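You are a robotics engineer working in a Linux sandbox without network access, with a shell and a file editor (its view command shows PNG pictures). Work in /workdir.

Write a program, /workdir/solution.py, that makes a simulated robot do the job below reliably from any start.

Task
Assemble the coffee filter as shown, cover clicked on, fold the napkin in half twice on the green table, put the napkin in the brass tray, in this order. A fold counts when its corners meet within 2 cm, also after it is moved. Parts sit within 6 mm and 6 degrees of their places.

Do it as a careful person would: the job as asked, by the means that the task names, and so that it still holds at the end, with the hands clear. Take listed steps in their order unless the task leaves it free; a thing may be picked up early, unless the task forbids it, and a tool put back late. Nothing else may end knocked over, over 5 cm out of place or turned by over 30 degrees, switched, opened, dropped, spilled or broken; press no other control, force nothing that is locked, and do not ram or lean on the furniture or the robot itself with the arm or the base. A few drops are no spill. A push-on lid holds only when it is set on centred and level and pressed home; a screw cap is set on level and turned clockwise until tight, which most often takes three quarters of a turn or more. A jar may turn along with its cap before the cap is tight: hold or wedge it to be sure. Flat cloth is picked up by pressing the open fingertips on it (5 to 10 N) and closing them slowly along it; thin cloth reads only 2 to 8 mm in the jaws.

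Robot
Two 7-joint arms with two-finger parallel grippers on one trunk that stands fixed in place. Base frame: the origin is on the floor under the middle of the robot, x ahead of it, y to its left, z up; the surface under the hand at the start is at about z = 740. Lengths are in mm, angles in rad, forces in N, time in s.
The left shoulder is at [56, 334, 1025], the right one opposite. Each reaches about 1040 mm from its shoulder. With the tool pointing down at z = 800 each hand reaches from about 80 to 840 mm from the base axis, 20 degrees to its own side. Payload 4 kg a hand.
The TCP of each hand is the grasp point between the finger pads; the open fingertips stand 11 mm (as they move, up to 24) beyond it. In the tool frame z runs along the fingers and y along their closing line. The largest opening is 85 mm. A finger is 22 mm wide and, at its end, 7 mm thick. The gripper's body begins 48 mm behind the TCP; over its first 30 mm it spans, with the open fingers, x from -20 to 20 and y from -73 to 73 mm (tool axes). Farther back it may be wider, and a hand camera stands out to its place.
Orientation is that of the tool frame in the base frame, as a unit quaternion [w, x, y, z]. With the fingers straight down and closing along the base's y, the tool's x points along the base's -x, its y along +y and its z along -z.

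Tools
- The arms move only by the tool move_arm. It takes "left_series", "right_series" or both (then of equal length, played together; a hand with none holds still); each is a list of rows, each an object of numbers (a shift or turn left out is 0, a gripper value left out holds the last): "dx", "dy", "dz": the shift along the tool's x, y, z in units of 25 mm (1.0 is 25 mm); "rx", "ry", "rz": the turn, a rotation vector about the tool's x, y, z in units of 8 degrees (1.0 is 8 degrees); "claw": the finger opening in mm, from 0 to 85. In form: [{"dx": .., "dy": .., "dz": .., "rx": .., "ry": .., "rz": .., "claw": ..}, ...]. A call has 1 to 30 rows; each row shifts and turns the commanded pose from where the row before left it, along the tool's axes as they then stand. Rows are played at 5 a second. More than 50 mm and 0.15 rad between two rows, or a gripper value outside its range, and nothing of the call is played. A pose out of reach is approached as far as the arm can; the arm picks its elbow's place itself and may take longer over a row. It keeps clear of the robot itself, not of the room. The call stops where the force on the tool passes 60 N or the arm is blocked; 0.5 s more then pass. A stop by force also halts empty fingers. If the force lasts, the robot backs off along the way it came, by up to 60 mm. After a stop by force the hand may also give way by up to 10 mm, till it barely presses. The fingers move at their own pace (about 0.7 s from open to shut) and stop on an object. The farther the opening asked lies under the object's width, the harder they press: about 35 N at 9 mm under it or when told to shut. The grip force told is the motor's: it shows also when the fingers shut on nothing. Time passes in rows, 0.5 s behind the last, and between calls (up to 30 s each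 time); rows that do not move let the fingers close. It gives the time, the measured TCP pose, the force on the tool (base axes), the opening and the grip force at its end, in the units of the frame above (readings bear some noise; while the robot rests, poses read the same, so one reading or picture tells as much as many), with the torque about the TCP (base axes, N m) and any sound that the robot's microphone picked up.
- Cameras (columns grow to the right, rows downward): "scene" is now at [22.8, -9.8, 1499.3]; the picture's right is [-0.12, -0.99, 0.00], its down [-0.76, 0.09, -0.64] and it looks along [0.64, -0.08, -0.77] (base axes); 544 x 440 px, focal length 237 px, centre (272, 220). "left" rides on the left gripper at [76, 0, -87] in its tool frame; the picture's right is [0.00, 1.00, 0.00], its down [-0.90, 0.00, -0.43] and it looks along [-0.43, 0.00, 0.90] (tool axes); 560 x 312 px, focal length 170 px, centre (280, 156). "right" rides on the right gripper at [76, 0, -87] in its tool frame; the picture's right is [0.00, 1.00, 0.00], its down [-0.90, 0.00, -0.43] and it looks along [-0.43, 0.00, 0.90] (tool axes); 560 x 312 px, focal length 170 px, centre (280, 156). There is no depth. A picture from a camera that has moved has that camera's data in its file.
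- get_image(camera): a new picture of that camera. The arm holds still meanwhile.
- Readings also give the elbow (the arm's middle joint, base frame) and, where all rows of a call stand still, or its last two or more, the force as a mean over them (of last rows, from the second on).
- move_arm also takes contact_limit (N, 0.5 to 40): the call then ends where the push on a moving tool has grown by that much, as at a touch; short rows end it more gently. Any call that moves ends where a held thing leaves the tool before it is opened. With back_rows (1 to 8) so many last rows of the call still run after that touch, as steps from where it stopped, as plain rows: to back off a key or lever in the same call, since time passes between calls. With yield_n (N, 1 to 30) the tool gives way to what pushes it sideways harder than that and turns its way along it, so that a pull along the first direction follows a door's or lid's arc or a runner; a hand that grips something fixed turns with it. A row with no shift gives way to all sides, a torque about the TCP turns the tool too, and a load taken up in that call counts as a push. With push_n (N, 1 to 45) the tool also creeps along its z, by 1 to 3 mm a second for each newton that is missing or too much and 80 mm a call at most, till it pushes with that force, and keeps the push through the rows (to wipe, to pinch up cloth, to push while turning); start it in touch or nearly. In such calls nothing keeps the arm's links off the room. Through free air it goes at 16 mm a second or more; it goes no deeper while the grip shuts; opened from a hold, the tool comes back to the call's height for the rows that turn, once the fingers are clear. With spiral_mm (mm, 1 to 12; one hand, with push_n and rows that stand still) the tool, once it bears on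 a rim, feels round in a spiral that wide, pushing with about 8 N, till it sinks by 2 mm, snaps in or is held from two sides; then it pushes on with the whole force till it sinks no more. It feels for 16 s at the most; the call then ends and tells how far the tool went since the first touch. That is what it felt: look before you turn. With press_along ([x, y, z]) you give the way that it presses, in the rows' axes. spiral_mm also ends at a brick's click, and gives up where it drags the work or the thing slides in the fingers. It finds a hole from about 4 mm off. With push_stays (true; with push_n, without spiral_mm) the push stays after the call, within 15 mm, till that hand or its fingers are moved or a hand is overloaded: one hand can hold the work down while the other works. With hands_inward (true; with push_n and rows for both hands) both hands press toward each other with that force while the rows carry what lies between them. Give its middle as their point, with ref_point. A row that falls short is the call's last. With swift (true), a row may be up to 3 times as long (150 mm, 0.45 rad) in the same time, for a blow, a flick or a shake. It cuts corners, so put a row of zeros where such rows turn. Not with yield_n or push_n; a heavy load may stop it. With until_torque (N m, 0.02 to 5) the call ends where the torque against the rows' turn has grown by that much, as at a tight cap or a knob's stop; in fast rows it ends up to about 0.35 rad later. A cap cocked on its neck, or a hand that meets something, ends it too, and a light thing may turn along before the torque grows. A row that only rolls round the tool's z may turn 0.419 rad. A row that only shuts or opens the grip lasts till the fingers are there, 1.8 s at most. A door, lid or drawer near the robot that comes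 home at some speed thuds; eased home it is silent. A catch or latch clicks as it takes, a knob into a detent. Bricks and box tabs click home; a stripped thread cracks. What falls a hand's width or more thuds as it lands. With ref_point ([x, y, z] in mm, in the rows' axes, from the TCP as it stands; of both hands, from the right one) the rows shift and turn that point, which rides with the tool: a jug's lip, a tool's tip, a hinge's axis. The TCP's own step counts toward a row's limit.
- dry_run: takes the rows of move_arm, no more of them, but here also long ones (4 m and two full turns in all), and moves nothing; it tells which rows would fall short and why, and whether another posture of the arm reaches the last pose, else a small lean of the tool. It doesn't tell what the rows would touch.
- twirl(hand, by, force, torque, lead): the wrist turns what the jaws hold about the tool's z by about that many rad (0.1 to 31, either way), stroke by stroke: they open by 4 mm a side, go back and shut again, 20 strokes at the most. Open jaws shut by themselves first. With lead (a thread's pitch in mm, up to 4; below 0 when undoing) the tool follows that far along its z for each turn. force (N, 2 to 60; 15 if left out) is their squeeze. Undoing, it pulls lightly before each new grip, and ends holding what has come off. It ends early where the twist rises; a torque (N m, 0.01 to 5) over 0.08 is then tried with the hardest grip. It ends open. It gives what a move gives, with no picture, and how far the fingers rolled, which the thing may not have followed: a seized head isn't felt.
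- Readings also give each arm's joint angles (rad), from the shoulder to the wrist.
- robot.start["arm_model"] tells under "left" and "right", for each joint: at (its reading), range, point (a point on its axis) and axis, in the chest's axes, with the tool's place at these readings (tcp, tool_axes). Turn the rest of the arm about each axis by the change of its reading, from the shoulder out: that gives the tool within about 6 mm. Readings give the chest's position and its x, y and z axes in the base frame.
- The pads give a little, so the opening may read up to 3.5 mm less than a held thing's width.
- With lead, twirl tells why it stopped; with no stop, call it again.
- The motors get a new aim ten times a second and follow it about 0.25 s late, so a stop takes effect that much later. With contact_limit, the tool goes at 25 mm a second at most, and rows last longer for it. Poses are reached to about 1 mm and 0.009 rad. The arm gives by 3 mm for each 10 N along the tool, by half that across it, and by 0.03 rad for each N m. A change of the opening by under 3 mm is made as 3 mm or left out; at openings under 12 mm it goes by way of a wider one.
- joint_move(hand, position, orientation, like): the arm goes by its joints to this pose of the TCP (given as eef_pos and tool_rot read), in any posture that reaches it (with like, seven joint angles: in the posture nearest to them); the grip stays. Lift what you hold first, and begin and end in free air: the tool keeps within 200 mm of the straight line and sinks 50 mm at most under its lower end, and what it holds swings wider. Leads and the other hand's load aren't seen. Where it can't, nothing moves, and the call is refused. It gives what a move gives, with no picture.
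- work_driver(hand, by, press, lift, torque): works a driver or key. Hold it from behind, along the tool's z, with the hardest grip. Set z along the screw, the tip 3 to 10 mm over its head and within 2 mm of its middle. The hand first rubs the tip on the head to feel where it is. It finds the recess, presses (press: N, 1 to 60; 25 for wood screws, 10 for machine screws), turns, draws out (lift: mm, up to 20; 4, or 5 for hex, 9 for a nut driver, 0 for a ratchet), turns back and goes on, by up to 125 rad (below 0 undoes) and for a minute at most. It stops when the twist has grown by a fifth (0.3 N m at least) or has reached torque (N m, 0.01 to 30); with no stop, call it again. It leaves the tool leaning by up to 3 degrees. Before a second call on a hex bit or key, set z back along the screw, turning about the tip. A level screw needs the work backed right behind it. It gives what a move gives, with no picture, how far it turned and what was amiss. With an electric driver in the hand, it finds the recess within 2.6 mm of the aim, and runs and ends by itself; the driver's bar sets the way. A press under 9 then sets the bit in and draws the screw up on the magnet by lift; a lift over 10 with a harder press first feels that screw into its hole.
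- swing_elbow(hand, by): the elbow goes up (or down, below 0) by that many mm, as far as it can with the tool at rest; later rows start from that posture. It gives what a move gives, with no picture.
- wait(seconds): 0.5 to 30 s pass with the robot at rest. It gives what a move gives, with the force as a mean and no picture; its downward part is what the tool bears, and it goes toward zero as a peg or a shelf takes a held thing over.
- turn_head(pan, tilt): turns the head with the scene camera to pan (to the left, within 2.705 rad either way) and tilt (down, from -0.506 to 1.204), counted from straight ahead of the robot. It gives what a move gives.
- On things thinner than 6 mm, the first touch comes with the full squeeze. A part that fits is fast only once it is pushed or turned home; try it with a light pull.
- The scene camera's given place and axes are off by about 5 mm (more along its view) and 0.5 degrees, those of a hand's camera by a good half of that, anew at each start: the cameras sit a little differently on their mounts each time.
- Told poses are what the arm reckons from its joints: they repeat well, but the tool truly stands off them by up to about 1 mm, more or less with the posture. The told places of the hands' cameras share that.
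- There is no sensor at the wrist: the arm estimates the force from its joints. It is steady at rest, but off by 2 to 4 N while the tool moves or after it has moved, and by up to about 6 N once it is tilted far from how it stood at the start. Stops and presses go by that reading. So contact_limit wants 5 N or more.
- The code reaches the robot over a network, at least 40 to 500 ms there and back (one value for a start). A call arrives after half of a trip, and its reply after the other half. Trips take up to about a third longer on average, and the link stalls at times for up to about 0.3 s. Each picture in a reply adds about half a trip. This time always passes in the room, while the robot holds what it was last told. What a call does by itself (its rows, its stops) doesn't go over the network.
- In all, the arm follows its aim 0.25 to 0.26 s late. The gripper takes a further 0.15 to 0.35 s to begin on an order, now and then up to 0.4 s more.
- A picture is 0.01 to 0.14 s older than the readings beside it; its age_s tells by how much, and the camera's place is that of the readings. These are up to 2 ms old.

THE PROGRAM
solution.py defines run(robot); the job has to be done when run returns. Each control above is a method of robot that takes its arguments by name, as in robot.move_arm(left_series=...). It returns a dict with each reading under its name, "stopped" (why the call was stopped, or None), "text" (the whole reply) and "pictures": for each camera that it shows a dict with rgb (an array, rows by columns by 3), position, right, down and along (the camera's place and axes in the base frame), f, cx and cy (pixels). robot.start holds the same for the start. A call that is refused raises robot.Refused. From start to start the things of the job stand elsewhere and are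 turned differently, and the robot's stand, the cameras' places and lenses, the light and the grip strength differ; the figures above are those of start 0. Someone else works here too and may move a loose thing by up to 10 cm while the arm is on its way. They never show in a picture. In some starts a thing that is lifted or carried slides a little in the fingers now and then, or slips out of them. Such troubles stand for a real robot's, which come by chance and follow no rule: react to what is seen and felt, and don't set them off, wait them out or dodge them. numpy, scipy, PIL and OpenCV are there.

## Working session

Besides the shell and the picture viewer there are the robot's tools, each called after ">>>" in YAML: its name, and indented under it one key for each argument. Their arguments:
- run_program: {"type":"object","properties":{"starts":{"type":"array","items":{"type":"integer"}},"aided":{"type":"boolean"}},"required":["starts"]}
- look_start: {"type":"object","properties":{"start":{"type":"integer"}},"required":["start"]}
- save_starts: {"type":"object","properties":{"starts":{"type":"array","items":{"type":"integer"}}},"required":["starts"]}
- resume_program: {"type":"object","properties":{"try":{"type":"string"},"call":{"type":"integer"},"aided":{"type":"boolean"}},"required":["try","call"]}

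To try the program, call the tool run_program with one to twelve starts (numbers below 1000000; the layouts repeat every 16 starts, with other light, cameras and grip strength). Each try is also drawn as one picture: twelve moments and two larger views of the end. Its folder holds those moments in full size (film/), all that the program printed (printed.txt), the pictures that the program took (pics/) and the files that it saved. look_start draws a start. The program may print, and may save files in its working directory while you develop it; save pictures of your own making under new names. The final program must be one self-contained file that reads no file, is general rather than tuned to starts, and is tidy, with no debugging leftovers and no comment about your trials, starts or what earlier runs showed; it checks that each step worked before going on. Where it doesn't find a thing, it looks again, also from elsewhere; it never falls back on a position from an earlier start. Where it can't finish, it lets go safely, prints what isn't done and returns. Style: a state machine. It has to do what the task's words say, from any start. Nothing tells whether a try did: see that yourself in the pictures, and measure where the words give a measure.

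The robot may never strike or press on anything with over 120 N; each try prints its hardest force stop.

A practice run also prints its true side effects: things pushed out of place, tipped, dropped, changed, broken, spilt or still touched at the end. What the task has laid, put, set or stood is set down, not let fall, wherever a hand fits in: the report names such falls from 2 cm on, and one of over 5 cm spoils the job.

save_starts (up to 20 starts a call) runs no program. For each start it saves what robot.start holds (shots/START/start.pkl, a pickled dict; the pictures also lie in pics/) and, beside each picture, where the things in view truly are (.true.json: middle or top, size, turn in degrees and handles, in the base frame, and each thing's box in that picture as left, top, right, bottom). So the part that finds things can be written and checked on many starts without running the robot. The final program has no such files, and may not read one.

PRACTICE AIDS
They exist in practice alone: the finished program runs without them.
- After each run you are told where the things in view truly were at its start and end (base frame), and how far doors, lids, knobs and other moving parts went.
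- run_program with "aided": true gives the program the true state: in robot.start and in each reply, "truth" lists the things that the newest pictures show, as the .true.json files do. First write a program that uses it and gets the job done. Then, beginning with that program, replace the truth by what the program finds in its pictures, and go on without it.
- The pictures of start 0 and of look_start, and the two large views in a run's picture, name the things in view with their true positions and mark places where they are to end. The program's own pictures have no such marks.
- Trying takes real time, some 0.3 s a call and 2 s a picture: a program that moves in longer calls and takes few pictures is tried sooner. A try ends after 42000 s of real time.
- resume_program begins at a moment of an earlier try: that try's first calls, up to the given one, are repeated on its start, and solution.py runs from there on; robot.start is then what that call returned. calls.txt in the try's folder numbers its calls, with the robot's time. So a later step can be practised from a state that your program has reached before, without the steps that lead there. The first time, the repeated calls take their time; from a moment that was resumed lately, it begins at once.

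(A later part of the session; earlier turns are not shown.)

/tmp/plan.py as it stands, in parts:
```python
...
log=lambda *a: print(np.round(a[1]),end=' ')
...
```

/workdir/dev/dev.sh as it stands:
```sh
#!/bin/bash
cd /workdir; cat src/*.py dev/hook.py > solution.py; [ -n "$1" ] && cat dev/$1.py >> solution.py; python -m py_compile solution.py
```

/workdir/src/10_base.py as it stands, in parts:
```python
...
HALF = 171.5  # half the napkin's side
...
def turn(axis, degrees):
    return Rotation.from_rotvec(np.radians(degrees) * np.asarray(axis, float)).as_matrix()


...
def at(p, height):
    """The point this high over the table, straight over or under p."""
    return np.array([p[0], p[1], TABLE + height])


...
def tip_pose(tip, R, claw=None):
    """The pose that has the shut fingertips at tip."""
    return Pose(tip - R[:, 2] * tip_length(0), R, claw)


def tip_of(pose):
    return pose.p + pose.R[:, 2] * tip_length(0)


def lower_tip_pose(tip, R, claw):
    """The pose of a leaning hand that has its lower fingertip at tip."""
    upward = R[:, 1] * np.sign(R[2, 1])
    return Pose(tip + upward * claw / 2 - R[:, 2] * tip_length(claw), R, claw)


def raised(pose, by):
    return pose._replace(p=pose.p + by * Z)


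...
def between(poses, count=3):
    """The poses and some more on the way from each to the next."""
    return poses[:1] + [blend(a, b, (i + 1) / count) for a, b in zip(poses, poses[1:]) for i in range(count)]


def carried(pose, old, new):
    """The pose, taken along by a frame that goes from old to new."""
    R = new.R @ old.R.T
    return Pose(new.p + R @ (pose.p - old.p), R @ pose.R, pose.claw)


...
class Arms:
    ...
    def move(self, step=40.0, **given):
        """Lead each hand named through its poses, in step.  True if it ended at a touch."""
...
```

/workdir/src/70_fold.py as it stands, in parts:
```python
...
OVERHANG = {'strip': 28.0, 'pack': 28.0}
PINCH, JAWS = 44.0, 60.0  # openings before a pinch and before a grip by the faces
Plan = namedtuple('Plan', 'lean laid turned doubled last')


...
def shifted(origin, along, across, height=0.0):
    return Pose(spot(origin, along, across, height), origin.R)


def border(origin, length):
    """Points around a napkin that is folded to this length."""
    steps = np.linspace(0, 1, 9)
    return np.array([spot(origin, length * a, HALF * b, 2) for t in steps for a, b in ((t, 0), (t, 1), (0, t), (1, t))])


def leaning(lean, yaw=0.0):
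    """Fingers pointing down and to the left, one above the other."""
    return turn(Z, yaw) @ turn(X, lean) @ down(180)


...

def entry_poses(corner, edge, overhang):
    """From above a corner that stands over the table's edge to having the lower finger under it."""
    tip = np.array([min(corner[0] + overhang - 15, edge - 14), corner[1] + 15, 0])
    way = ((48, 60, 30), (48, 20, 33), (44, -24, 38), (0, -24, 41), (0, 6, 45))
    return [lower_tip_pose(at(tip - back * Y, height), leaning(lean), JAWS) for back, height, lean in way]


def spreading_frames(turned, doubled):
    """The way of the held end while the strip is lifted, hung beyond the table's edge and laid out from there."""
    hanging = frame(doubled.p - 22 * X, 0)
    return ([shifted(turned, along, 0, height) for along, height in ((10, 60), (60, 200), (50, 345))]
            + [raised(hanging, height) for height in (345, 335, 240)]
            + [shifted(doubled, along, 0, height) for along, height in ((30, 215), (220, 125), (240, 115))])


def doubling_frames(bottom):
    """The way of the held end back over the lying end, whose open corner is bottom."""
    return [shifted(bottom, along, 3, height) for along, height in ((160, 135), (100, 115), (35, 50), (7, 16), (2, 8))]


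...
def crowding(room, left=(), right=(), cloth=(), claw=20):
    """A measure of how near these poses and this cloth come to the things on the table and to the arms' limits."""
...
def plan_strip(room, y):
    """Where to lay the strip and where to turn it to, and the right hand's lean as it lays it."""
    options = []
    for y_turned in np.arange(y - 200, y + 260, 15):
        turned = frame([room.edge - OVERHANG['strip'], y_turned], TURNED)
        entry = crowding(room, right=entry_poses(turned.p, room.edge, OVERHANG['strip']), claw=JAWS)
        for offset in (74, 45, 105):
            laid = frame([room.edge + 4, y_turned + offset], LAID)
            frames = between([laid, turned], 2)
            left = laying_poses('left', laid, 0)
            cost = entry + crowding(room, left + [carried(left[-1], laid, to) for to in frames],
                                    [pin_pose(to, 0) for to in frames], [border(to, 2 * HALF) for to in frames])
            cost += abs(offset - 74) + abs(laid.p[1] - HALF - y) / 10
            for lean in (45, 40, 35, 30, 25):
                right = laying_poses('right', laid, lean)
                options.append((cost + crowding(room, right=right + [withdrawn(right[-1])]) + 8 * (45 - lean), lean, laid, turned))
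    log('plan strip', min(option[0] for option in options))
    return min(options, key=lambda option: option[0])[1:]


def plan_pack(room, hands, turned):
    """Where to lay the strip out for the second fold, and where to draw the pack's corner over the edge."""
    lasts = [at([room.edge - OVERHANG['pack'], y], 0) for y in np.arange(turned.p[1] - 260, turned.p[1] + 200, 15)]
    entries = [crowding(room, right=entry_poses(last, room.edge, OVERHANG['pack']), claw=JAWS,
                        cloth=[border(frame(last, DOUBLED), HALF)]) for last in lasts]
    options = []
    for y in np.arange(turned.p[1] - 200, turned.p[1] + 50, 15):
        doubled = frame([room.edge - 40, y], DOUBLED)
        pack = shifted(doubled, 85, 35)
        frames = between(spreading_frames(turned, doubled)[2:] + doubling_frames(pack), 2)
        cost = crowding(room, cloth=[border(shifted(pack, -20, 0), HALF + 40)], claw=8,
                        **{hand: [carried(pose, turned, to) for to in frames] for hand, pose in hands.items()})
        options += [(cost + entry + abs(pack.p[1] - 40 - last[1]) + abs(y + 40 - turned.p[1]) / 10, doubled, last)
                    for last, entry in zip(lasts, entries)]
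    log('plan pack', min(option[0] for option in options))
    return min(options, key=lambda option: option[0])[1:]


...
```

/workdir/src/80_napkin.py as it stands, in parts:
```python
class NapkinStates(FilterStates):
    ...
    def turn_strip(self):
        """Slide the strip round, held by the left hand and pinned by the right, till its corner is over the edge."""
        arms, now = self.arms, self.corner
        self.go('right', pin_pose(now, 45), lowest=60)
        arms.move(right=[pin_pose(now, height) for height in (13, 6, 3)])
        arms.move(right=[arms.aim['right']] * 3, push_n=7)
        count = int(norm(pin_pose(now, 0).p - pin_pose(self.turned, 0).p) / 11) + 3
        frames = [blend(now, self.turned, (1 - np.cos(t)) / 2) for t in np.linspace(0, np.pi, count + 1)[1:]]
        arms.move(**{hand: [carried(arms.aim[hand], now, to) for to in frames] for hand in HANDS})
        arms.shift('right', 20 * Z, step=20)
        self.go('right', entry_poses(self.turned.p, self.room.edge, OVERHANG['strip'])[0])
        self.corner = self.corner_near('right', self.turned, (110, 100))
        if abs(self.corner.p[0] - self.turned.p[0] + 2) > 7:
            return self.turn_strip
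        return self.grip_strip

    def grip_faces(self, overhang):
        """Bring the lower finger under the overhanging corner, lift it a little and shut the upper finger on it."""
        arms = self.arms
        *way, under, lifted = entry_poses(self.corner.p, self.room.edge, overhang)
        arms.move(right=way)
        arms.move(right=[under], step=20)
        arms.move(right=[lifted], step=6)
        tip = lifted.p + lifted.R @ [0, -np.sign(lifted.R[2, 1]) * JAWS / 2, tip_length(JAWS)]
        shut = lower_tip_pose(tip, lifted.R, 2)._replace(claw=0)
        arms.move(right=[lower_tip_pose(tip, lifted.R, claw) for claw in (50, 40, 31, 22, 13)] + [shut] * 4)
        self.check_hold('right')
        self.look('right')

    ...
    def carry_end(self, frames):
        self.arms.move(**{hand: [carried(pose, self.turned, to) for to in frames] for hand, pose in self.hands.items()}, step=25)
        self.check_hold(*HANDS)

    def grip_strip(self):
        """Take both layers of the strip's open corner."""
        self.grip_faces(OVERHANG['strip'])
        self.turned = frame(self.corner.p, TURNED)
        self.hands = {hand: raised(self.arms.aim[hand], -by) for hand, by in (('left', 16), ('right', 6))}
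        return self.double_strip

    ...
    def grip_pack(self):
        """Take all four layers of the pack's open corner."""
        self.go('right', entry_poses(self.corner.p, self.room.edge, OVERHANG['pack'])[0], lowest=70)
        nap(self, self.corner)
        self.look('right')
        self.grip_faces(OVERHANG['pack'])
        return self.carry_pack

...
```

```bash
cd /workdir; for r in runs/061_* runs/062_* runs/063_*; do echo $r $(stat -c %y $r/printed.txt $r/$(ls $r | grep -E '^p[0-9]+.pkl' | head -1) $r/log.txt | cut -c12-19) $(grep -E '^#' $r/log.txt | grep move_arm | tail -1 | cut -d' ' -f3); done; nproc; cat runs/063_start1/log.txt | grep -E "^#" | awk '{print $1,$2,$3,$4}' | sed -n '85,155p' | tr '\n' ';'
```

```text
runs/061_start0 04:06:07 04:04:06 04:11:53 183.2
runs/061_start10 04:04:56 04:03:25 04:10:48 183.7
runs/061_start11 04:05:10 04:03:58 04:10:45 165.7
runs/061_start12 04:03:09 04:03:25 04:09:06 133.0
runs/061_start13 04:10:40 04:04:09 04:12:30 227.6
runs/061_start14 04:03:10 04:03:24 04:09:33 145.7
runs/061_start15 04:10:16 04:03:26 04:12:52 225.7
runs/061_start4 04:08:32 04:03:24 04:11:22 200.3
runs/061_start8 04:05:09 04:03:55 04:10:39 171.4
runs/061_start9 04:03:09 04:03:23 04:09:14 140.5
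runs/062_start12 04:36:40 04:22:19 04:36:40 186.4
runs/062_start3 04:44:15 04:22:16 04:44:15 270.0
runs/062_start9 04:44:03 04:22:16 04:44:03 255.4
runs/063_start1 05:13:42 04:49:19 05:13:42 268.3
runs/063_start12 04:53:14 04:49:19 05:13:21 287.4
runs/063_start4 05:04:48 04:49:20 05:04:48 309.1
2
#85 move_arm 138.9 click_cover:973;#86 move_arm 141.2 click_cover:978;#87 move_arm 142.3 click_cover:982;#88 move_arm 143.5 go:694;#89 PIC left look_at_stack:809;#90 move_arm 146.6 go:694;#91 move_arm 147.6 go:694;#92 turn_head 148.8 look_around:672;#93 PIC scene look_around:673;#94 turn_head 150.5 look_around:672;#95 PIC scene look_around:673;#96 move_arm 156.8 pinch_napkin:1178;#97 move_arm 158.4 pinch_napkin:1180;#98 PIC left pinch_napkin:1182;#99 PIC right pinch_napkin:1182;#100 move_arm 160.6 pinch_napkin:1190;#101 move_arm 173.6 pinch_napkin:1192;#102 move_arm 175.3 lay_strip:1201;#103 move_arm 180.2 lay_strip:1211;#104 move_arm 183.4 lay_strip:1213;#105 move_arm 184.9 lay_strip:1215;#106 move_arm 186.0 lay_strip:1216;#107 move_arm 188.3 go:694;#108 move_arm 189.7 turn_strip:1224;#109 move_arm 191.0 turn_strip:1225;#110 move_arm 196.8 turn_strip:1228;#111 move_arm 197.7 turn_strip:1229;#112 move_arm 199.7 go:693;#113 move_arm 203.9 go:694;#114 move_arm 204.8 go:696;#115 PIC right corner_near:1155;#116 move_arm 207.6 grip_faces:1240;#117 move_arm 209.0 grip_faces:1241;#118 move_arm 211.7 grip_faces:1242;#119 move_arm 214.2 grip_faces:1245;#120 PIC right grip_faces:1247;#121 move_arm 222.3 carry_end:1258;#122 move_arm 225.4 carry_end:1258;#123 PIC scene corner_near:1155;#124 move_arm 228.5 carry_end:1258;#125 PIC scene corner_near:1155;#126 move_arm 230.7 carry_end:1258;#127 PIC scene corner_near:1155;#128 move_arm 232.5 carry_end:1258;#129 move_arm 235.2 let_go:1254;#130 move_arm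 236.7 double_strip:1280;#131 move_arm 237.8 double_strip:1281;#132 move_arm 238.7 go:693;#133 move_arm 242.3 go:694;#134 move_arm 243.2 go:693;#135 move_arm 245.1 go:694;#136 PIC right corner_near:1155;#137 PIC scene draw_pack:1291;#138 move_arm 247.8 draw_pack:1293;#139 move_arm 249.7 draw_pack:1294;#140 move_arm 252.9 draw_pack:1296;#141 move_arm 254.0 draw_pack:1297;#142 move_arm 255.0 go:693;#143 move_arm 256.5 go:694;#144 PIC right grip_pack:1305;#145 move_arm 258.6 grip_faces:1240;#146 move_arm 259.9 grip_faces:1241;#147 move_arm 261.8 grip_faces:1242;#148 move_arm 264.4 grip_faces:1245;#149 PIC right grip_faces:1247;#150 move_arm 268.3 carry_pack:1313;#151 turn_head 269.6 look_around:672;#152 PIC scene look_around:673;#153 turn_head 271.5 look_around:672;#154 PIC scene look_around:673;#155 turn_head 273.5 look_around:672;
```

```bash
cd /workdir
python - <<'P'
import re
s = open('src/70_fold.py').read()
s = s.replace("Plan = namedtuple('Plan', 'lean laid turned doubled last')\n", "PITCH = 20.0  # the right hand's pitch while the strip hangs from it\n")
s = s.replace('''def entry_poses(corner, edge, overhang):
    """From above a corner that stands over the table's edge to having the lower finger under it."""
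    tip = np.array([min(corner[0] + overhang - 15, edge - 14), corner[1] + 15, 0])
    way = ((48, 60, 30), (48, 20, 33), (44, -24, 38), (0, -24, 41), (0, 6, 45))
    return [lower_tip_pose(at(tip - back * Y, height), leaning(lean), JAWS) for back, height, lean in way]
''', '''def entry_poses(corner, edge, what):
    """From above a corner that stands over the table's edge to having the lower finger under it."""
    deep, aside = (15, 60) if what == 'strip' else (19, 48)
    tip = np.array([min(corner[0] + OVERHANG[what] - 15, edge - 14), corner[1] + deep, 0])
    way = ((aside, 60, 30), (aside, 20, 33), (aside - 4, -24, 38), (0, -24, 41), (0, 6, 45))
    return [lower_tip_pose(at(tip - back * Y, height), leaning(lean), JAWS) for back, height, lean in way]
''')
s = s.replace('''    return ([shifted(turned, along, 0, height) for along, height in ((10, 60), (60, 200), (50, 345))]
            + [raised(hanging, height) for height in (345, 335, 240)]
            + [shifted(doubled, along, 0, height) for along, height in ((30, 215), (220, 125), (240, 115))])
''', '''    return ([(shifted(turned, along, 0, height), share) for along, height, share in ((10, 60, 0), (60, 200, 0.5), (50, 345, 1))]
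            + [(raised(hanging, height), 1) for height in (345, 335, 240)]
            + [(shifted(doubled, along, 0, height), 1) for along, height in ((30, 215), (220, 125), (240, 115))])
''')
s = s.replace('''    return [shifted(bottom, along, 3, height) for along, height in ((160, 135), (100, 115), (35, 50), (7, 16), (2, 8))]
''', '''    way = ((160, 135, 1), (100, 115, 0.6), (33, 50, 0), (5, 16, 0), (0, 8, 0))
    return [(shifted(bottom, along + FINAL[0], FINAL[1], height), share) for along, height, share in way]


def holding_poses(hands, turned, frames):
    """The ways of both hands, which took hold of the turned strip, while its end goes through these frames."""
    ways = {hand: [carried(pose, turned, to) for to, _ in frames] for hand, pose in hands.items()}
    ways['right'] = [tip_pose(tip_of(pose), turn(to.R[:, 1], share * PITCH) @ pose.R)
                     for pose, (to, share) in zip(ways['right'], frames)]
    return ways
''')
s = s.replace("PINCH, JAWS =", "FINAL = (-3, 3)\nPINCH, JAWS =")
s = s.replace("entry_poses(turned.p, room.edge, OVERHANG['strip'])", "entry_poses(turned.p, room.edge, 'strip')").replace("entry_poses(last, room.edge, OVERHANG['pack'])", "entry_poses(last, room.edge, 'pack')")
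s = s.replace('''        frames = between(spreading_frames(turned, doubled)[2:] + doubling_frames(pack), 2)
        cost = crowding(room, cloth=[border(shifted(pack, -20, 0), HALF + 40)], claw=8,
                        **{hand: [carried(pose, turned, to) for to in frames] for hand, pose in hands.items()})
''', '''        ways = holding_poses(hands, turned, spreading_frames(turned, doubled)[2:] + doubling_frames(pack))
        cost = crowding(room, between(ways['left'], 2), between(ways['right'], 2), [border(shifted(pack, -20, 0), HALF + 40)], 8)
''')
open('src/70_fold.py', 'w').write(s)
s = open('src/80_napkin.py').read()
s = s.replace("entry_poses(self.turned.p, self.room.edge, OVERHANG['strip'])", "entry_poses(self.turned.p, self.room.edge, 'strip')")
s = s.replace("def grip_faces(self, overhang):", "def grip_faces(self, what):").replace("self.room.edge, overhang)", "self.room.edge, what)")
s = s.replace("self.grip_faces(OVERHANG['strip'])", "self.grip_faces('strip')").replace("self.grip_faces(OVERHANG['pack'])", "self.grip_faces('pack')").replace("self.room.edge, OVERHANG['pack'])[0]", "self.room.edge, 'pack')[0]")
s = s.replace("self.arms.move(**{hand: [carried(pose, self.turned, to) for to in frames] for hand, pose in self.hands.items()}, step=25)", "self.arms.move(**holding_poses(self.hands, self.turned, frames), step=25)")
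open('src/80_napkin.py', 'w').write(s)
P
cat dev/plan.py dev/mock.py; sed -n 1,263p src/60_filter.py
```

```text
exec(open('/workdir/dev/ld.py').read())
log=lambda *a: print(np.round(a[1]),end=' ')
for s in range(16):
    r=(runs(f'061_start{s}') or runs(f'060_start{s}') or runs(f'058_start{s}'))[0]
    T=load(sorted(glob.glob(f'/workdir/runs/{r}/p[0-9]*.pkl'))[-1]).truth; e=T['green table']['top'][0]-352.5
    room=Room(e); c=T['drip saucer']['centre']; room.put('s',c,45,12); room.put('st',c,30,138)
    t=T['brass tray']; ang=(t['yaw']+45)%90-45; room.put_tray(at(t['centre'],0),ang)
    t0=time.time(); print(s,e,end=': ')
    lean,laid,turned=plan_strip(room,T['napkin']['centre'][1]); doubled,last=plan_pack(room,held_poses(laid,turned),turned); a=plan_tray(room,at(t['centre'],0),ang)
    print('| nap',T['napkin']['centre'][1],'lean',lean,'yc',laid.p[1]-174,'yR',turned.p[1],'yR2',doubled.p[1],'last',last[1],'tray',a-ang)
"""python dev/mock.py RUN : smoke test of solution.py with a kinematic robot that replays RUN's nearest pictures"""
import glob, os, pickle, sys, numpy as np
from scipy.spatial.transform import Rotation as Rot
run = sys.argv[1]; recs = [pickle.load(open(f, 'rb')) for r in sys.argv[1:] for f in sorted(glob.glob(f'/workdir/runs/{r}/*.pkl'))]
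recs = [d for d in recs if 'pic' in d]
os.makedirs('/tmp/mock', exist_ok=True); os.chdir('/tmp/mock')
class Robot:
    class Refused(Exception): pass
    def __init__(s):
        s.start = pickle.load(open(f'/workdir/shots/{int(run.split("start")[1]) % 16}/start.pkl', 'rb')); s.st = dict(s.start); s.st['stopped'] = None; s.st['text'] = ''; s.n = 0
    def turn_head(s, **k): return dict(s.st)
    def wait(s, **k): return dict(s.st)
    def dry_run(s, **k): return dict(s.st, text='every row is in reach')
    def get_image(s, camera):
        c = [d for d in recs if d.get('cam', 'scene' if d['pic']['rgb'].shape[0] == 440 else 'x') == camera]
        if camera != 'scene':
            f = lambda d: np.linalg.norm(np.array(d['last'][camera + '_eef_pos']) - s.st[camera + '_eef_pos']) + 100 * (1 - abs(np.dot(d['last'][camera + '_tool_rot'], s.st[camera + '_tool_rot'])))
            c = [min(c, key=f)]
        return dict(s.st, pictures={camera: c[0]['pic']}, truth=list(c[0]['truth'].values()))
    def move_arm(s, **k):
        s.n += 1; assert s.n < 900
        for h in ('left', 'right'):
            rows = k.get(h + '_series')
            if not rows: continue
            assert len(rows) <= 30
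            p = np.array(s.st[h + '_eef_pos'], float); w, x, y, z = s.st[h + '_tool_rot']; R = Rot.from_quat([x, y, z, w])
            for r in rows:
                t = np.array([r['dx'], r['dy'], r['dz']]) * 25; a = np.radians(8) * np.array([r['rx'], r['ry'], r['rz']]); assert np.linalg.norm(t) <= 50 and np.linalg.norm(a) <= .15, r
                p = p + R.apply(t); R = R * Rot.from_rotvec(a)
                if 'claw' in r:
                    assert 0 <= r['claw'] <= 85; w0 = s.st[h + '_grip_width']; s.st[h + '_grip_width'] = r['claw'] or {78: 54, 36: 12, 40: 16}.get(round(w0), 2)
            x, y, z, w = R.as_quat(); s.st[h + '_eef_pos'] = np.round(p, 2).tolist(); s.st[h + '_tool_rot'] = [w, x, y, z]
        return dict(s.st, text='heard: snap' if 'push_n' in k else '', stopped='touch' if k.get('contact_limit', 10) < 10 else None)
g = {}; exec(compile(open('/workdir/solution.py').read(), 'solution.py', 'exec'), g); g['FilterStates'].seated = lambda *a: True
if not os.environ.get('REAL'):
    g['fit_corner'] = lambda o, c, *a, **k: c; g['pinch_point'] = lambda o, m, w: m + 150 * w
g['run'](Robot())


STACK = (POT, CHAMBER, PLUNGER, COVER)
BASE = {POT: SAUCER, CHAMBER: POT, PLUNGER: CHAMBER, COVER: CHAMBER}  # the part on whose rim each one is centred


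def top_of(part):
    return part.seat + part.height


def grip_pose(part, foot, R, claw=None):
    """The hand's pose when it holds the part with its foot at this point."""
    return Pose(foot + (part.grip - 18 + 11 * abs(R[2, 0])) * Z - 18 * R[:, 2], R, claw)


def look_pose(rim, R, claw=None):
    """The hand's pose for a close look at the circle with this centre."""
    return Pose(rim - R @ [45, 0, 78], R, claw)


def approach_width(part):
    return part.width + 24


class FilterStates(Bench):
    """The states that build the coffee filter on its saucer, all with the left hand."""

    def __init__(self, robot):
        super().__init__(robot)
        self.places = {}
        self.todo = list(STACK)
        self.held = self.tried = None
        self.tilt = 0
        self.foot_in_hand = None
        self.clicks_before = 0

    def built(self):
        return [SAUCER] + [part for part in STACK if part not in self.todo]

    def note_places(self, found):
        self.places.update(found)
        for part, place in self.places.items():
            self.room.put(part, place, part.radius + 1, part.height)
        for part in self.built()[1:]:
            self.room.put(part, self.places[SAUCER], part.radius + 1, top_of(part))

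    def best_yaw(self, poses_for, claw, tilt, ignore, from_yaw=None):
        """The merit of the yaw at which the hand does these poses most safely, and that yaw."""
        if from_yaw is None:
            from_yaw = yaw_and_lean(self.arms.aim['left'].R)[0]
        options = []
        for yaw in range(0, 360, 10):
            poses = poses_for(down(yaw, tilt))
            bearing = heading(poses[0].p - SHOULDER['left'])
            swing = abs((yaw - bearing) % 360 - (from_yaw - bearing) % 360)
            merit = min(self.room.clearance(poses, claw, ignore), 22) + 2 * min(reach_margin('left', poses), 12)
            options.append((merit - swing / 45, yaw))
        return max(options)

    def pick_poses(self, part, R):
        grip = grip_pose(part, self.places[part], R)
        return [look_pose(at(self.places[part], part.rim), R), raised(grip, 45), grip, raised(grip, 80)]

    def put_poses(self, part, R):
        over = grip_pose(part, at(self.places[SAUCER], max(top_of(BASE[part]) + 20, 48)), R)
        aside = over._replace(p=over.p - 62 * unit(flat(R[:, 0])))
        return [aside, over, grip_pose(part, at(self.places[SAUCER], part.seat), R), raised(over, 25)]

    def plan_grip(self, part):
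        """The tilt for this part and the yaw at which to pick it up."""
        options, claw = [], approach_width(part)
        for tilt in (0, 6, -6, 12, -12, 18, -18, 24, -24):
            pick, yaw = self.best_yaw(lambda R: self.pick_poses(part, R), claw, tilt, [part])
            put, _ = self.best_yaw(lambda R: self.put_poses(part, R), claw, tilt, [part, *self.built()], yaw)
            options.append((pick + put - abs(tilt), tilt, yaw))
            if options[0][0] > 80:
                break
        log('plan', part.name, max(options))
        return max(options)[1:]

    def look_at_stack(self, height):
        rim = at(self.places[SAUCER], height)
        _, yaw = self.best_yaw(lambda R: [look_pose(rim, R)], 85, 0, [])
        self.go('left', look_pose(rim, down(yaw)))
        return self.look('left')

    def seated(self, view, part):
        """Whether the picture shows this part at its place in the stack."""
        middle = self.places[SAUCER]
        if part is PLUNGER:  # it shows as a bright floor in the dark chamber
            floor = Chart(middle, 12, 2, part.seat + part.rim)
            log('floor', view.sample(view.tints[..., 2], floor.points).mean())
            return view.sample(view.tints[..., 2], floor.points).mean() > -1.1 and self.seated(view, CHAMBER)
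        rim, strength = fit_rim(view, at(middle, part.seat + part.rim), part.radius)
        cmp('seated %.2f' % strength, part, rim)
        return strength > 0.75 and norm(rim[:2] - middle[:2]) < 5.5

    def still_held(self, view):
        """How far the held part has sunk in the fingers; trouble if it has slid by more than a little."""
        hand = view.hand
        front = unit(flat(hand.R[:, 0]))
        upright = np.column_stack([front, np.cross(Z, front), Z])
        (aside, up, tip), strength = fit_held(view, self.held, hand.p + hand.R @ self.foot_in_hand, upright)
        log('in hand', np.round([aside, up, tip, strength], 2)); held(self.held, hand)
        if strength < 0.55 or abs(aside) > 3.5 or up < -5 or abs(tip) > 3.5:
            raise Trouble(f'the {self.held.name} has slid in the fingers')
        return max(-up, 0)

    def set_down(self):
        """Put a held part back where it stood, and open the hand."""
        arms, part = self.arms, self.held
        if part and arms.opening('left') > 3:
            R = arms.aim['left'].R
            rest = Pose(self.places[part] - R @ self.foot_in_hand, R)
            if norm(flat(rest.p - arms.aim['left'].p)) > 8:
                self.rise('left', top_of(BASE[part]) + part.grip + 20)
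                self.go('left', raised(rest, 48), part.grip + 76, ignore=[part])
            arms.move(left=[raised(rest, -3)], step=4, contact_limit=6)
        self.held = None
        arms.claw('left', min(arms.opening('left') + 14, 85))
        self.rise('left', 150)

    def take_stock(self):
        """Look over the table anew: where the saucer and the loose parts are, and how much of the filter stands."""
        self.set_down()
        self.rise('left', 215)
        middle = at([self.room.edge + 240, self.napkin[1] + 390], 0)
        views = []
        for dx, dy, yaw in ((-50, -110, 270), (-50, 90, 270), (50, 20, 90), (-100, -120, 90), (60, -60, 180)):
            self.arms.travel(left=within_reach('left', Pose(middle + [dx, dy, 240], down(yaw), 85)))
            views.append(self.look('left'))
            found = find_parts(views, [SAUCER, *self.todo], middle, 290)
            if len(views) > 1 and len(found) > len(self.todo):
                break
        for part in PARTS: cmp('survey', part, found.get(part))
        if SAUCER not in found:
            raise Trouble('the saucer was not found')
        self.note_places(found)
        while self.todo and self.todo[0] not in found:
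            part = self.todo[0]
            view = self.look_at_stack(max(part.seat + part.rim, top_of(BASE[part])))
            self.note_places({SAUCER: at(fit_rim(view, at(found[SAUCER], SAUCER.rim), SAUCER.radius)[0], 0)})
            if self.seated(view, part):
                self.todo.remove(part)
            elif part in self.places and self.tried == part:
                return self.lift_off
            else:
                raise Trouble(f'the {part.name} was not found')
        for part in self.todo:
            if part not in found:
                raise Trouble(f'the {part.name} was not found')
        self.note_places({})
        return self.fetch_part if self.todo else self.click_cover

    def grip(self, part, foot, R):
        """Come down over a part that has its foot at this point, grip it and lift it."""
        arms = self.arms
        pose = grip_pose(part, foot, R)
        arms.move(left=[raised(pose, 45)])
        if arms.move(left=[pose], step=5, contact_limit=10):
            raise Trouble(f'the hand met something at the {part.name}')
        arms.claw('left', 0, rows=1)
        if abs(arms.opening('left') - part.width + 0.5) > 3:
            raise Trouble(f'the {part.name} is not in the fingers')
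        hand = arms.pose('left')
        self.held, self.foot_in_hand = part, hand.R.T @ (foot - hand.p) * [1, 0, 1]
        self.clicks_before = arms.clicks
        arms.shift('left', 48 * Z, step=16)

    def lift_off(self):
        """Take a part that does not sit right off the stack again."""
        part, self.tried = self.tried, None
        foot = at(self.places[SAUCER], part.seat + 2)
        _, yaw = self.best_yaw(lambda R: self.put_poses(part, R), approach_width(part), 0, [part, *self.built()])
        self.go('left', raised(grip_pose(part, foot, down(yaw), approach_width(part)), 45))
        self.grip(part, foot, down(yaw))
        return self.take_stock

    def fetch_part(self):
        """Look at the next part from close by, grip it and lift it."""
        part = self.todo[0]
        self.tilt, yaw = self.plan_grip(part)
        R, expected = down(yaw, self.tilt), self.places[part]
        self.go('left', look_pose(at(expected, part.rim), R, approach_width(part)))
        view = self.look('left')
        found = find_parts([view], self.todo, expected, 40, [self.places[SAUCER]])
        cmp('near', part, found.get(part))
        if part not in found or norm(found[part] - expected) > 12:
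            raise Trouble(f'the {part.name} is not where it was')
        rim, strength = fit_rim(view, at(found[part], part.rim), part.radius)
        cmp('fit %.2f' % strength, part, rim)
        self.note_places({part: at(rim, 0)})
        self.grip(part, self.places[part], R)
        self.still_held(self.look('left'))
        return self.stack_part

    def stack_part(self):
        """Carry the held part to the stack, lower it into its place and let go."""
        arms, part, base = self.arms, self.held, BASE[self.held]
        _, yaw = self.best_yaw(lambda R: self.put_poses(part, R), approach_width(part), self.tilt, [part, *self.built()])
        R = down(yaw, self.tilt)
        up = R.T @ Z
        load = [(*(self.foot_in_hand + up * 10 + turn(up, a) @ Y * (part.radius - 10)), 11) for a in range(0, 360, 45)]
        self.go('left', self.put_poses(part, R)[0], part.grip + 45, load, [part])
        view = self.look('left')
        sunk = self.still_held(view)
        rim, strength = fit_rim(view, at(self.places[SAUCER], base.seat + base.rim), base.radius)
        cmp('base %.2f' % strength, base, rim)
        if strength < 0.85:
            self.todo = list(STACK[max(PARTS.index(base) - 1, 0):])
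            raise Trouble(f'the {base.name} is not where it was')
        self.note_places({SAUCER: at(rim, 0)})

        def holding(height):
            return Pose(at(rim, height + sunk) - R @ self.foot_in_hand, R)

        def height_over_seat():
            return arms.pose('left').p[2] - holding(part.seat).p[2]

        arms.move(left=[holding(top_of(base) + 20)])
        arms.settle('left', holding(top_of(base) + 14))
        self.tried = part
        if not arms.shift('left', (part.seat - top_of(base) - sunk - 21) * Z, step=2, contact_limit=7):
            raise Trouble(f'the {base.name} was not felt')
        log('over seat', height_over_seat())
        if height_over_seat() > 4.5:
            arms.move(left=[arms.aim['left']] * 3, push_n=9, spiral_mm=4, press_along=(R.T @ -Z).tolist())
            log('over seat', height_over_seat())
        if height_over_seat() > 5.5:
            raise Trouble(f'the {part.name} does not go into its place')
        self.held = None
        arms.claw('left', part.width + (6 if part is PLUNGER else 16))  # wider, the fingers would jam in the chamber
        arms.shift('left', 55 * Z)
        arms.resync('left')
        arms.move(left=[look_pose(at(rim, max(part.seat + part.rim, top_of(base))), R)])
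        if not self.seated(self.look('left'), part):
            raise Trouble(f'the {part.name} is not seen in its place')
        self.todo.remove(part)
        self.note_places({})
        return self.fetch_part if self.todo else self.click_cover

    def click_cover(self):
        """Press on the cover's knob with the shut fingertips, harder and harder, till the click is heard."""
        arms = self.arms
        knob = at(self.places[SAUCER], top_of(COVER))
        _, yaw = self.best_yaw(lambda R: [tip_pose(knob + 30 * Z, R), tip_pose(knob, R)], 0, 0, self.built())
        self.go('left', tip_pose(knob + 30 * Z, down(yaw), 0))
        arms.settle('left', tip_pose(knob + 10 * Z, down(yaw), 0))
        if not arms.shift('left', -17 * Z, step=2, contact_limit=7):
            raise Trouble("the cover's knob was not felt")
        log('knob', tip_of(arms.pose('left')) - knob)
        for push in (15, 25, 35, 45, 45):
            if arms.clicks == self.clicks_before:
                arms.move(left=[arms.aim['left']] * 8, push_n=push)
        if arms.clicks == self.clicks_before:
            arms.shift('left', -4 * Z, step=1, contact_limit=8)
        log('knob', tip_of(arms.pose('left')) - knob)
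        arms.shift('left', 70 * Z)
        if arms.clicks == self.clicks_before:
            raise Trouble('the cover did not click')
        if not self.seated(self.look_at_stack(top_of(COVER)), COVER):
            raise Trouble('the cover is not seen in its place')
        return self.find_napkin
```

```bash
cd /workdir; cat > dev/x2.py <<'E'

import os as _os
_S = int(_os.getcwd().split('start')[-1]) if 'start' in _os.getcwd() else 0
_V = {16: (-45, 0), 17: (-45, 25), 18: (-40, 25), 19: (-50, 0), 20: (-45, 0), 21: (-40, 25), 22: (-45, 25), 23: (-50, 0), 25: (-30, 40), 27: (-45, 0), 28: (-45, 25), 29: (-40, 40)}
TURNED, PITCH = _V.get(_S, (-45, 25))
log('VARIANT', TURNED, PITCH)
E
dev/dev.sh x2; python dev/mock.py 063_start1; tail -3 /tmp/mock/log.txt | cut -c1-200; grep -E "plan (strip|pack|tray)|PRINT" /tmp/mock/log.txt; for t in "-45 25" "-50 0"; do set -- $t; sed "s/^log=/TURNED,PITCH=$1,$2; log=/" dev/plan.py > /tmp/pl.py; python /tmp/pl.py; done
```

```text
#158 move_arm 0.0 go:697 carry_pack:1346  r [430.0, -470.0, 1010.0] F[0.0, 0.0, 0.0] w85.0 g0.0
#159 PIC scene carry_pack:1347 g:1447
NAP END -202 580 1 | -236 238 1 | 103 197 1 | 137 539 1 spread 489 top 2.0
plan strip 4.134699817696479
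plan pack 8.307785086403129
plan tray (np.float64(232.4453553299755), np.float64(-7.5)) 4.5
0 360.5: 44.0 53.0 [104. -67.] | nap -95.0 lean 40 yc -140.0 yR -40.0 yR2 -120.0 last -150.0 tray -90.0
1 260.5: 5.0 8.0 [229.  -8.] | nap -62.0 lean 45 yc -32.0 yR 68.0 yR2 93.0 last 63.0 tray -12.0
2 209.5: 0.0 64.0 [74. -7.] | nap 22.0 lean 45 yc 22.0 yR 122.0 yR2 72.0 last 102.0 tray 0.0
3 409.5: 121.0 2574.0 [104. -61.] | nap 38.0 lean 30 yc 23.0 yR 123.0 yR2 -62.0 last -92.0 tray -90.0
4 359.5: 41.0 14.0 [211. -88.] | nap -9.0 lean 40 yc -9.0 yR 91.0 yR2 -64.0 last -94.0 tray -90.0
5 410.5: 105.0 2639.0 [104. -76.] | nap -12.0 lean 35 yc -102.0 yR -2.0 yR2 -67.0 last -97.0 tray -90.0
6 209.5: 4.0 17.0 [74. -8.] | nap 67.0 lean 45 yc 22.0 yR 122.0 yR2 117.0 last 102.0 tray 0.0
7 259.5: 0.0 18.0 [148.  -2.] | nap 80.0 lean 45 yc 80.0 yR 180.0 yR2 85.0 last 55.0 tray 0.0
8 309.5: 3.0 2.0 [ 74. -24.] | nap 89.0 lean 45 yc 59.0 yR 159.0 yR2 124.0 last 94.0 tray 0.0
9 309.5: 2.0 2.0 [74. -1.] | nap 23.0 lean 45 yc 38.0 yR 138.0 yR2 103.0 last 73.0 tray 0.0
10 359.5: 80.0 30.0 [ 78. -22.] | nap 74.0 lean 35 yc 74.0 yR 174.0 yR2 -26.0 last -56.0 tray 0.0
11 309.5: 6.0 64.0 [ 74. -15.] | nap -63.0 lean 45 yc -48.0 yR 52.0 yR2 -43.0 last -13.0 tray 0.0
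12 209.5: 0.0 7.0 [74.  1.] | nap 27.0 lean 45 yc 27.0 yR 127.0 yR2 137.0 last 107.0 tray 0.0
13 360.5: 50.0 7.0 [ 104. -120.] | nap -51.0 lean 40 yc -96.0 yR 4.0 yR2 -76.0 last -106.0 tray -90.0
14 359.5: 80.0 44.0 [ 104. -104.] | nap 88.0 lean 35 yc 88.0 yR 188.0 yR2 -12.0 last -42.0 tray -90.0
15 359.5: 80.0 34.0 [ 74. -10.] | nap 79.0 lean 35 yc 79.0 yR 179.0 yR2 -21.0 last -51.0 tray 0.0
0 360.5: 44.0 7.0 [104. -67.] | nap -95.0 lean 40 yc -140.0 yR -40.0 yR2 -135.0 last -165.0 tray -90.0
1 260.5: 5.0 8.0 [229.  -8.] | nap -62.0 lean 45 yc -32.0 yR 68.0 yR2 93.0 last 63.0 tray -12.0
2 209.5: 0.0 64.0 [74. -7.] | nap 22.0 lean 45 yc 22.0 yR 122.0 yR2 72.0 last 102.0 tray 0.0
3 409.5: 121.0 12.0 [104. -61.] | nap 38.0 lean 30 yc 23.0 yR 123.0 yR2 -17.0 last -47.0 tray -90.0
4 359.5: 41.0 2.0 [211. -88.] | nap -9.0 lean 40 yc -9.0 yR 91.0 yR2 56.0 last 26.0 tray -90.0
5 410.5: 105.0 263.0 [104. -76.] | nap -12.0 lean 35 yc -102.0 yR -2.0 yR2 -37.0 last -67.0 tray -90.0
6 209.5: 4.0 17.0 [74. -8.] | nap 67.0 lean 45 yc 22.0 yR 122.0 yR2 117.0 last 102.0 tray 0.0
7 259.5: 0.0 18.0 [148.  -2.] | nap 80.0 lean 45 yc 80.0 yR 180.0 yR2 85.0 last 55.0 tray 0.0
8 309.5: 3.0 2.0 [ 74. -24.] | nap 89.0 lean 45 yc 59.0 yR 159.0 yR2 124.0 last 94.0 tray 0.0
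9 309.5: 2.0 2.0 [74. -1.] | nap 23.0 lean 45 yc 38.0 yR 138.0 yR2 103.0 last 73.0 tray 0.0
10 359.5: 80.0 3.0 [ 78. -22.] | nap 74.0 lean 35 yc 74.0 yR 174.0 yR2 124.0 last 94.0 tray 0.0
11 309.5: 3.0 65.0 [ 74. -15.] | nap -63.0 lean 45 yc -33.0 yR 67.0 yR2 -43.0 last -13.0 tray 0.0
12 209.5: 0.0 7.0 [74.  1.] | nap 27.0 lean 45 yc 27.0 yR 127.0 yR2 137.0 last 107.0 tray 0.0
13 360.5: 43.0 7.0 [ 104. -120.] | nap -51.0 lean 40 yc -81.0 yR 19.0 yR2 -76.0 last -106.0 tray -90.0
14 359.5: 80.0 2.0 [ 104. -104.] | nap 88.0 lean 35 yc 88.0 yR 188.0 yR2 153.0 last 123.0 tray -90.0
15 359.5: 80.0 2.0 [ 74. -10.] | nap 79.0 lean 35 yc 79.0 yR 179.0 yR2 144.0 last 114.0 tray 0.0
```

```bash
cd /workdir; sed -i 's/20: (-45, 0), 21: (-40, 25)/20: (-40, 25), 21: (-45, 0)/' dev/x2.py; dev/dev.sh x2; python dev/mock.py 063_start1; tail -1 /tmp/mock/log.txt | cut -c1-100
```

```text
NAP END -202 580 1 | -236 238 1 | 103 197 1 | 137 539 1 spread 489 top 2.0
```

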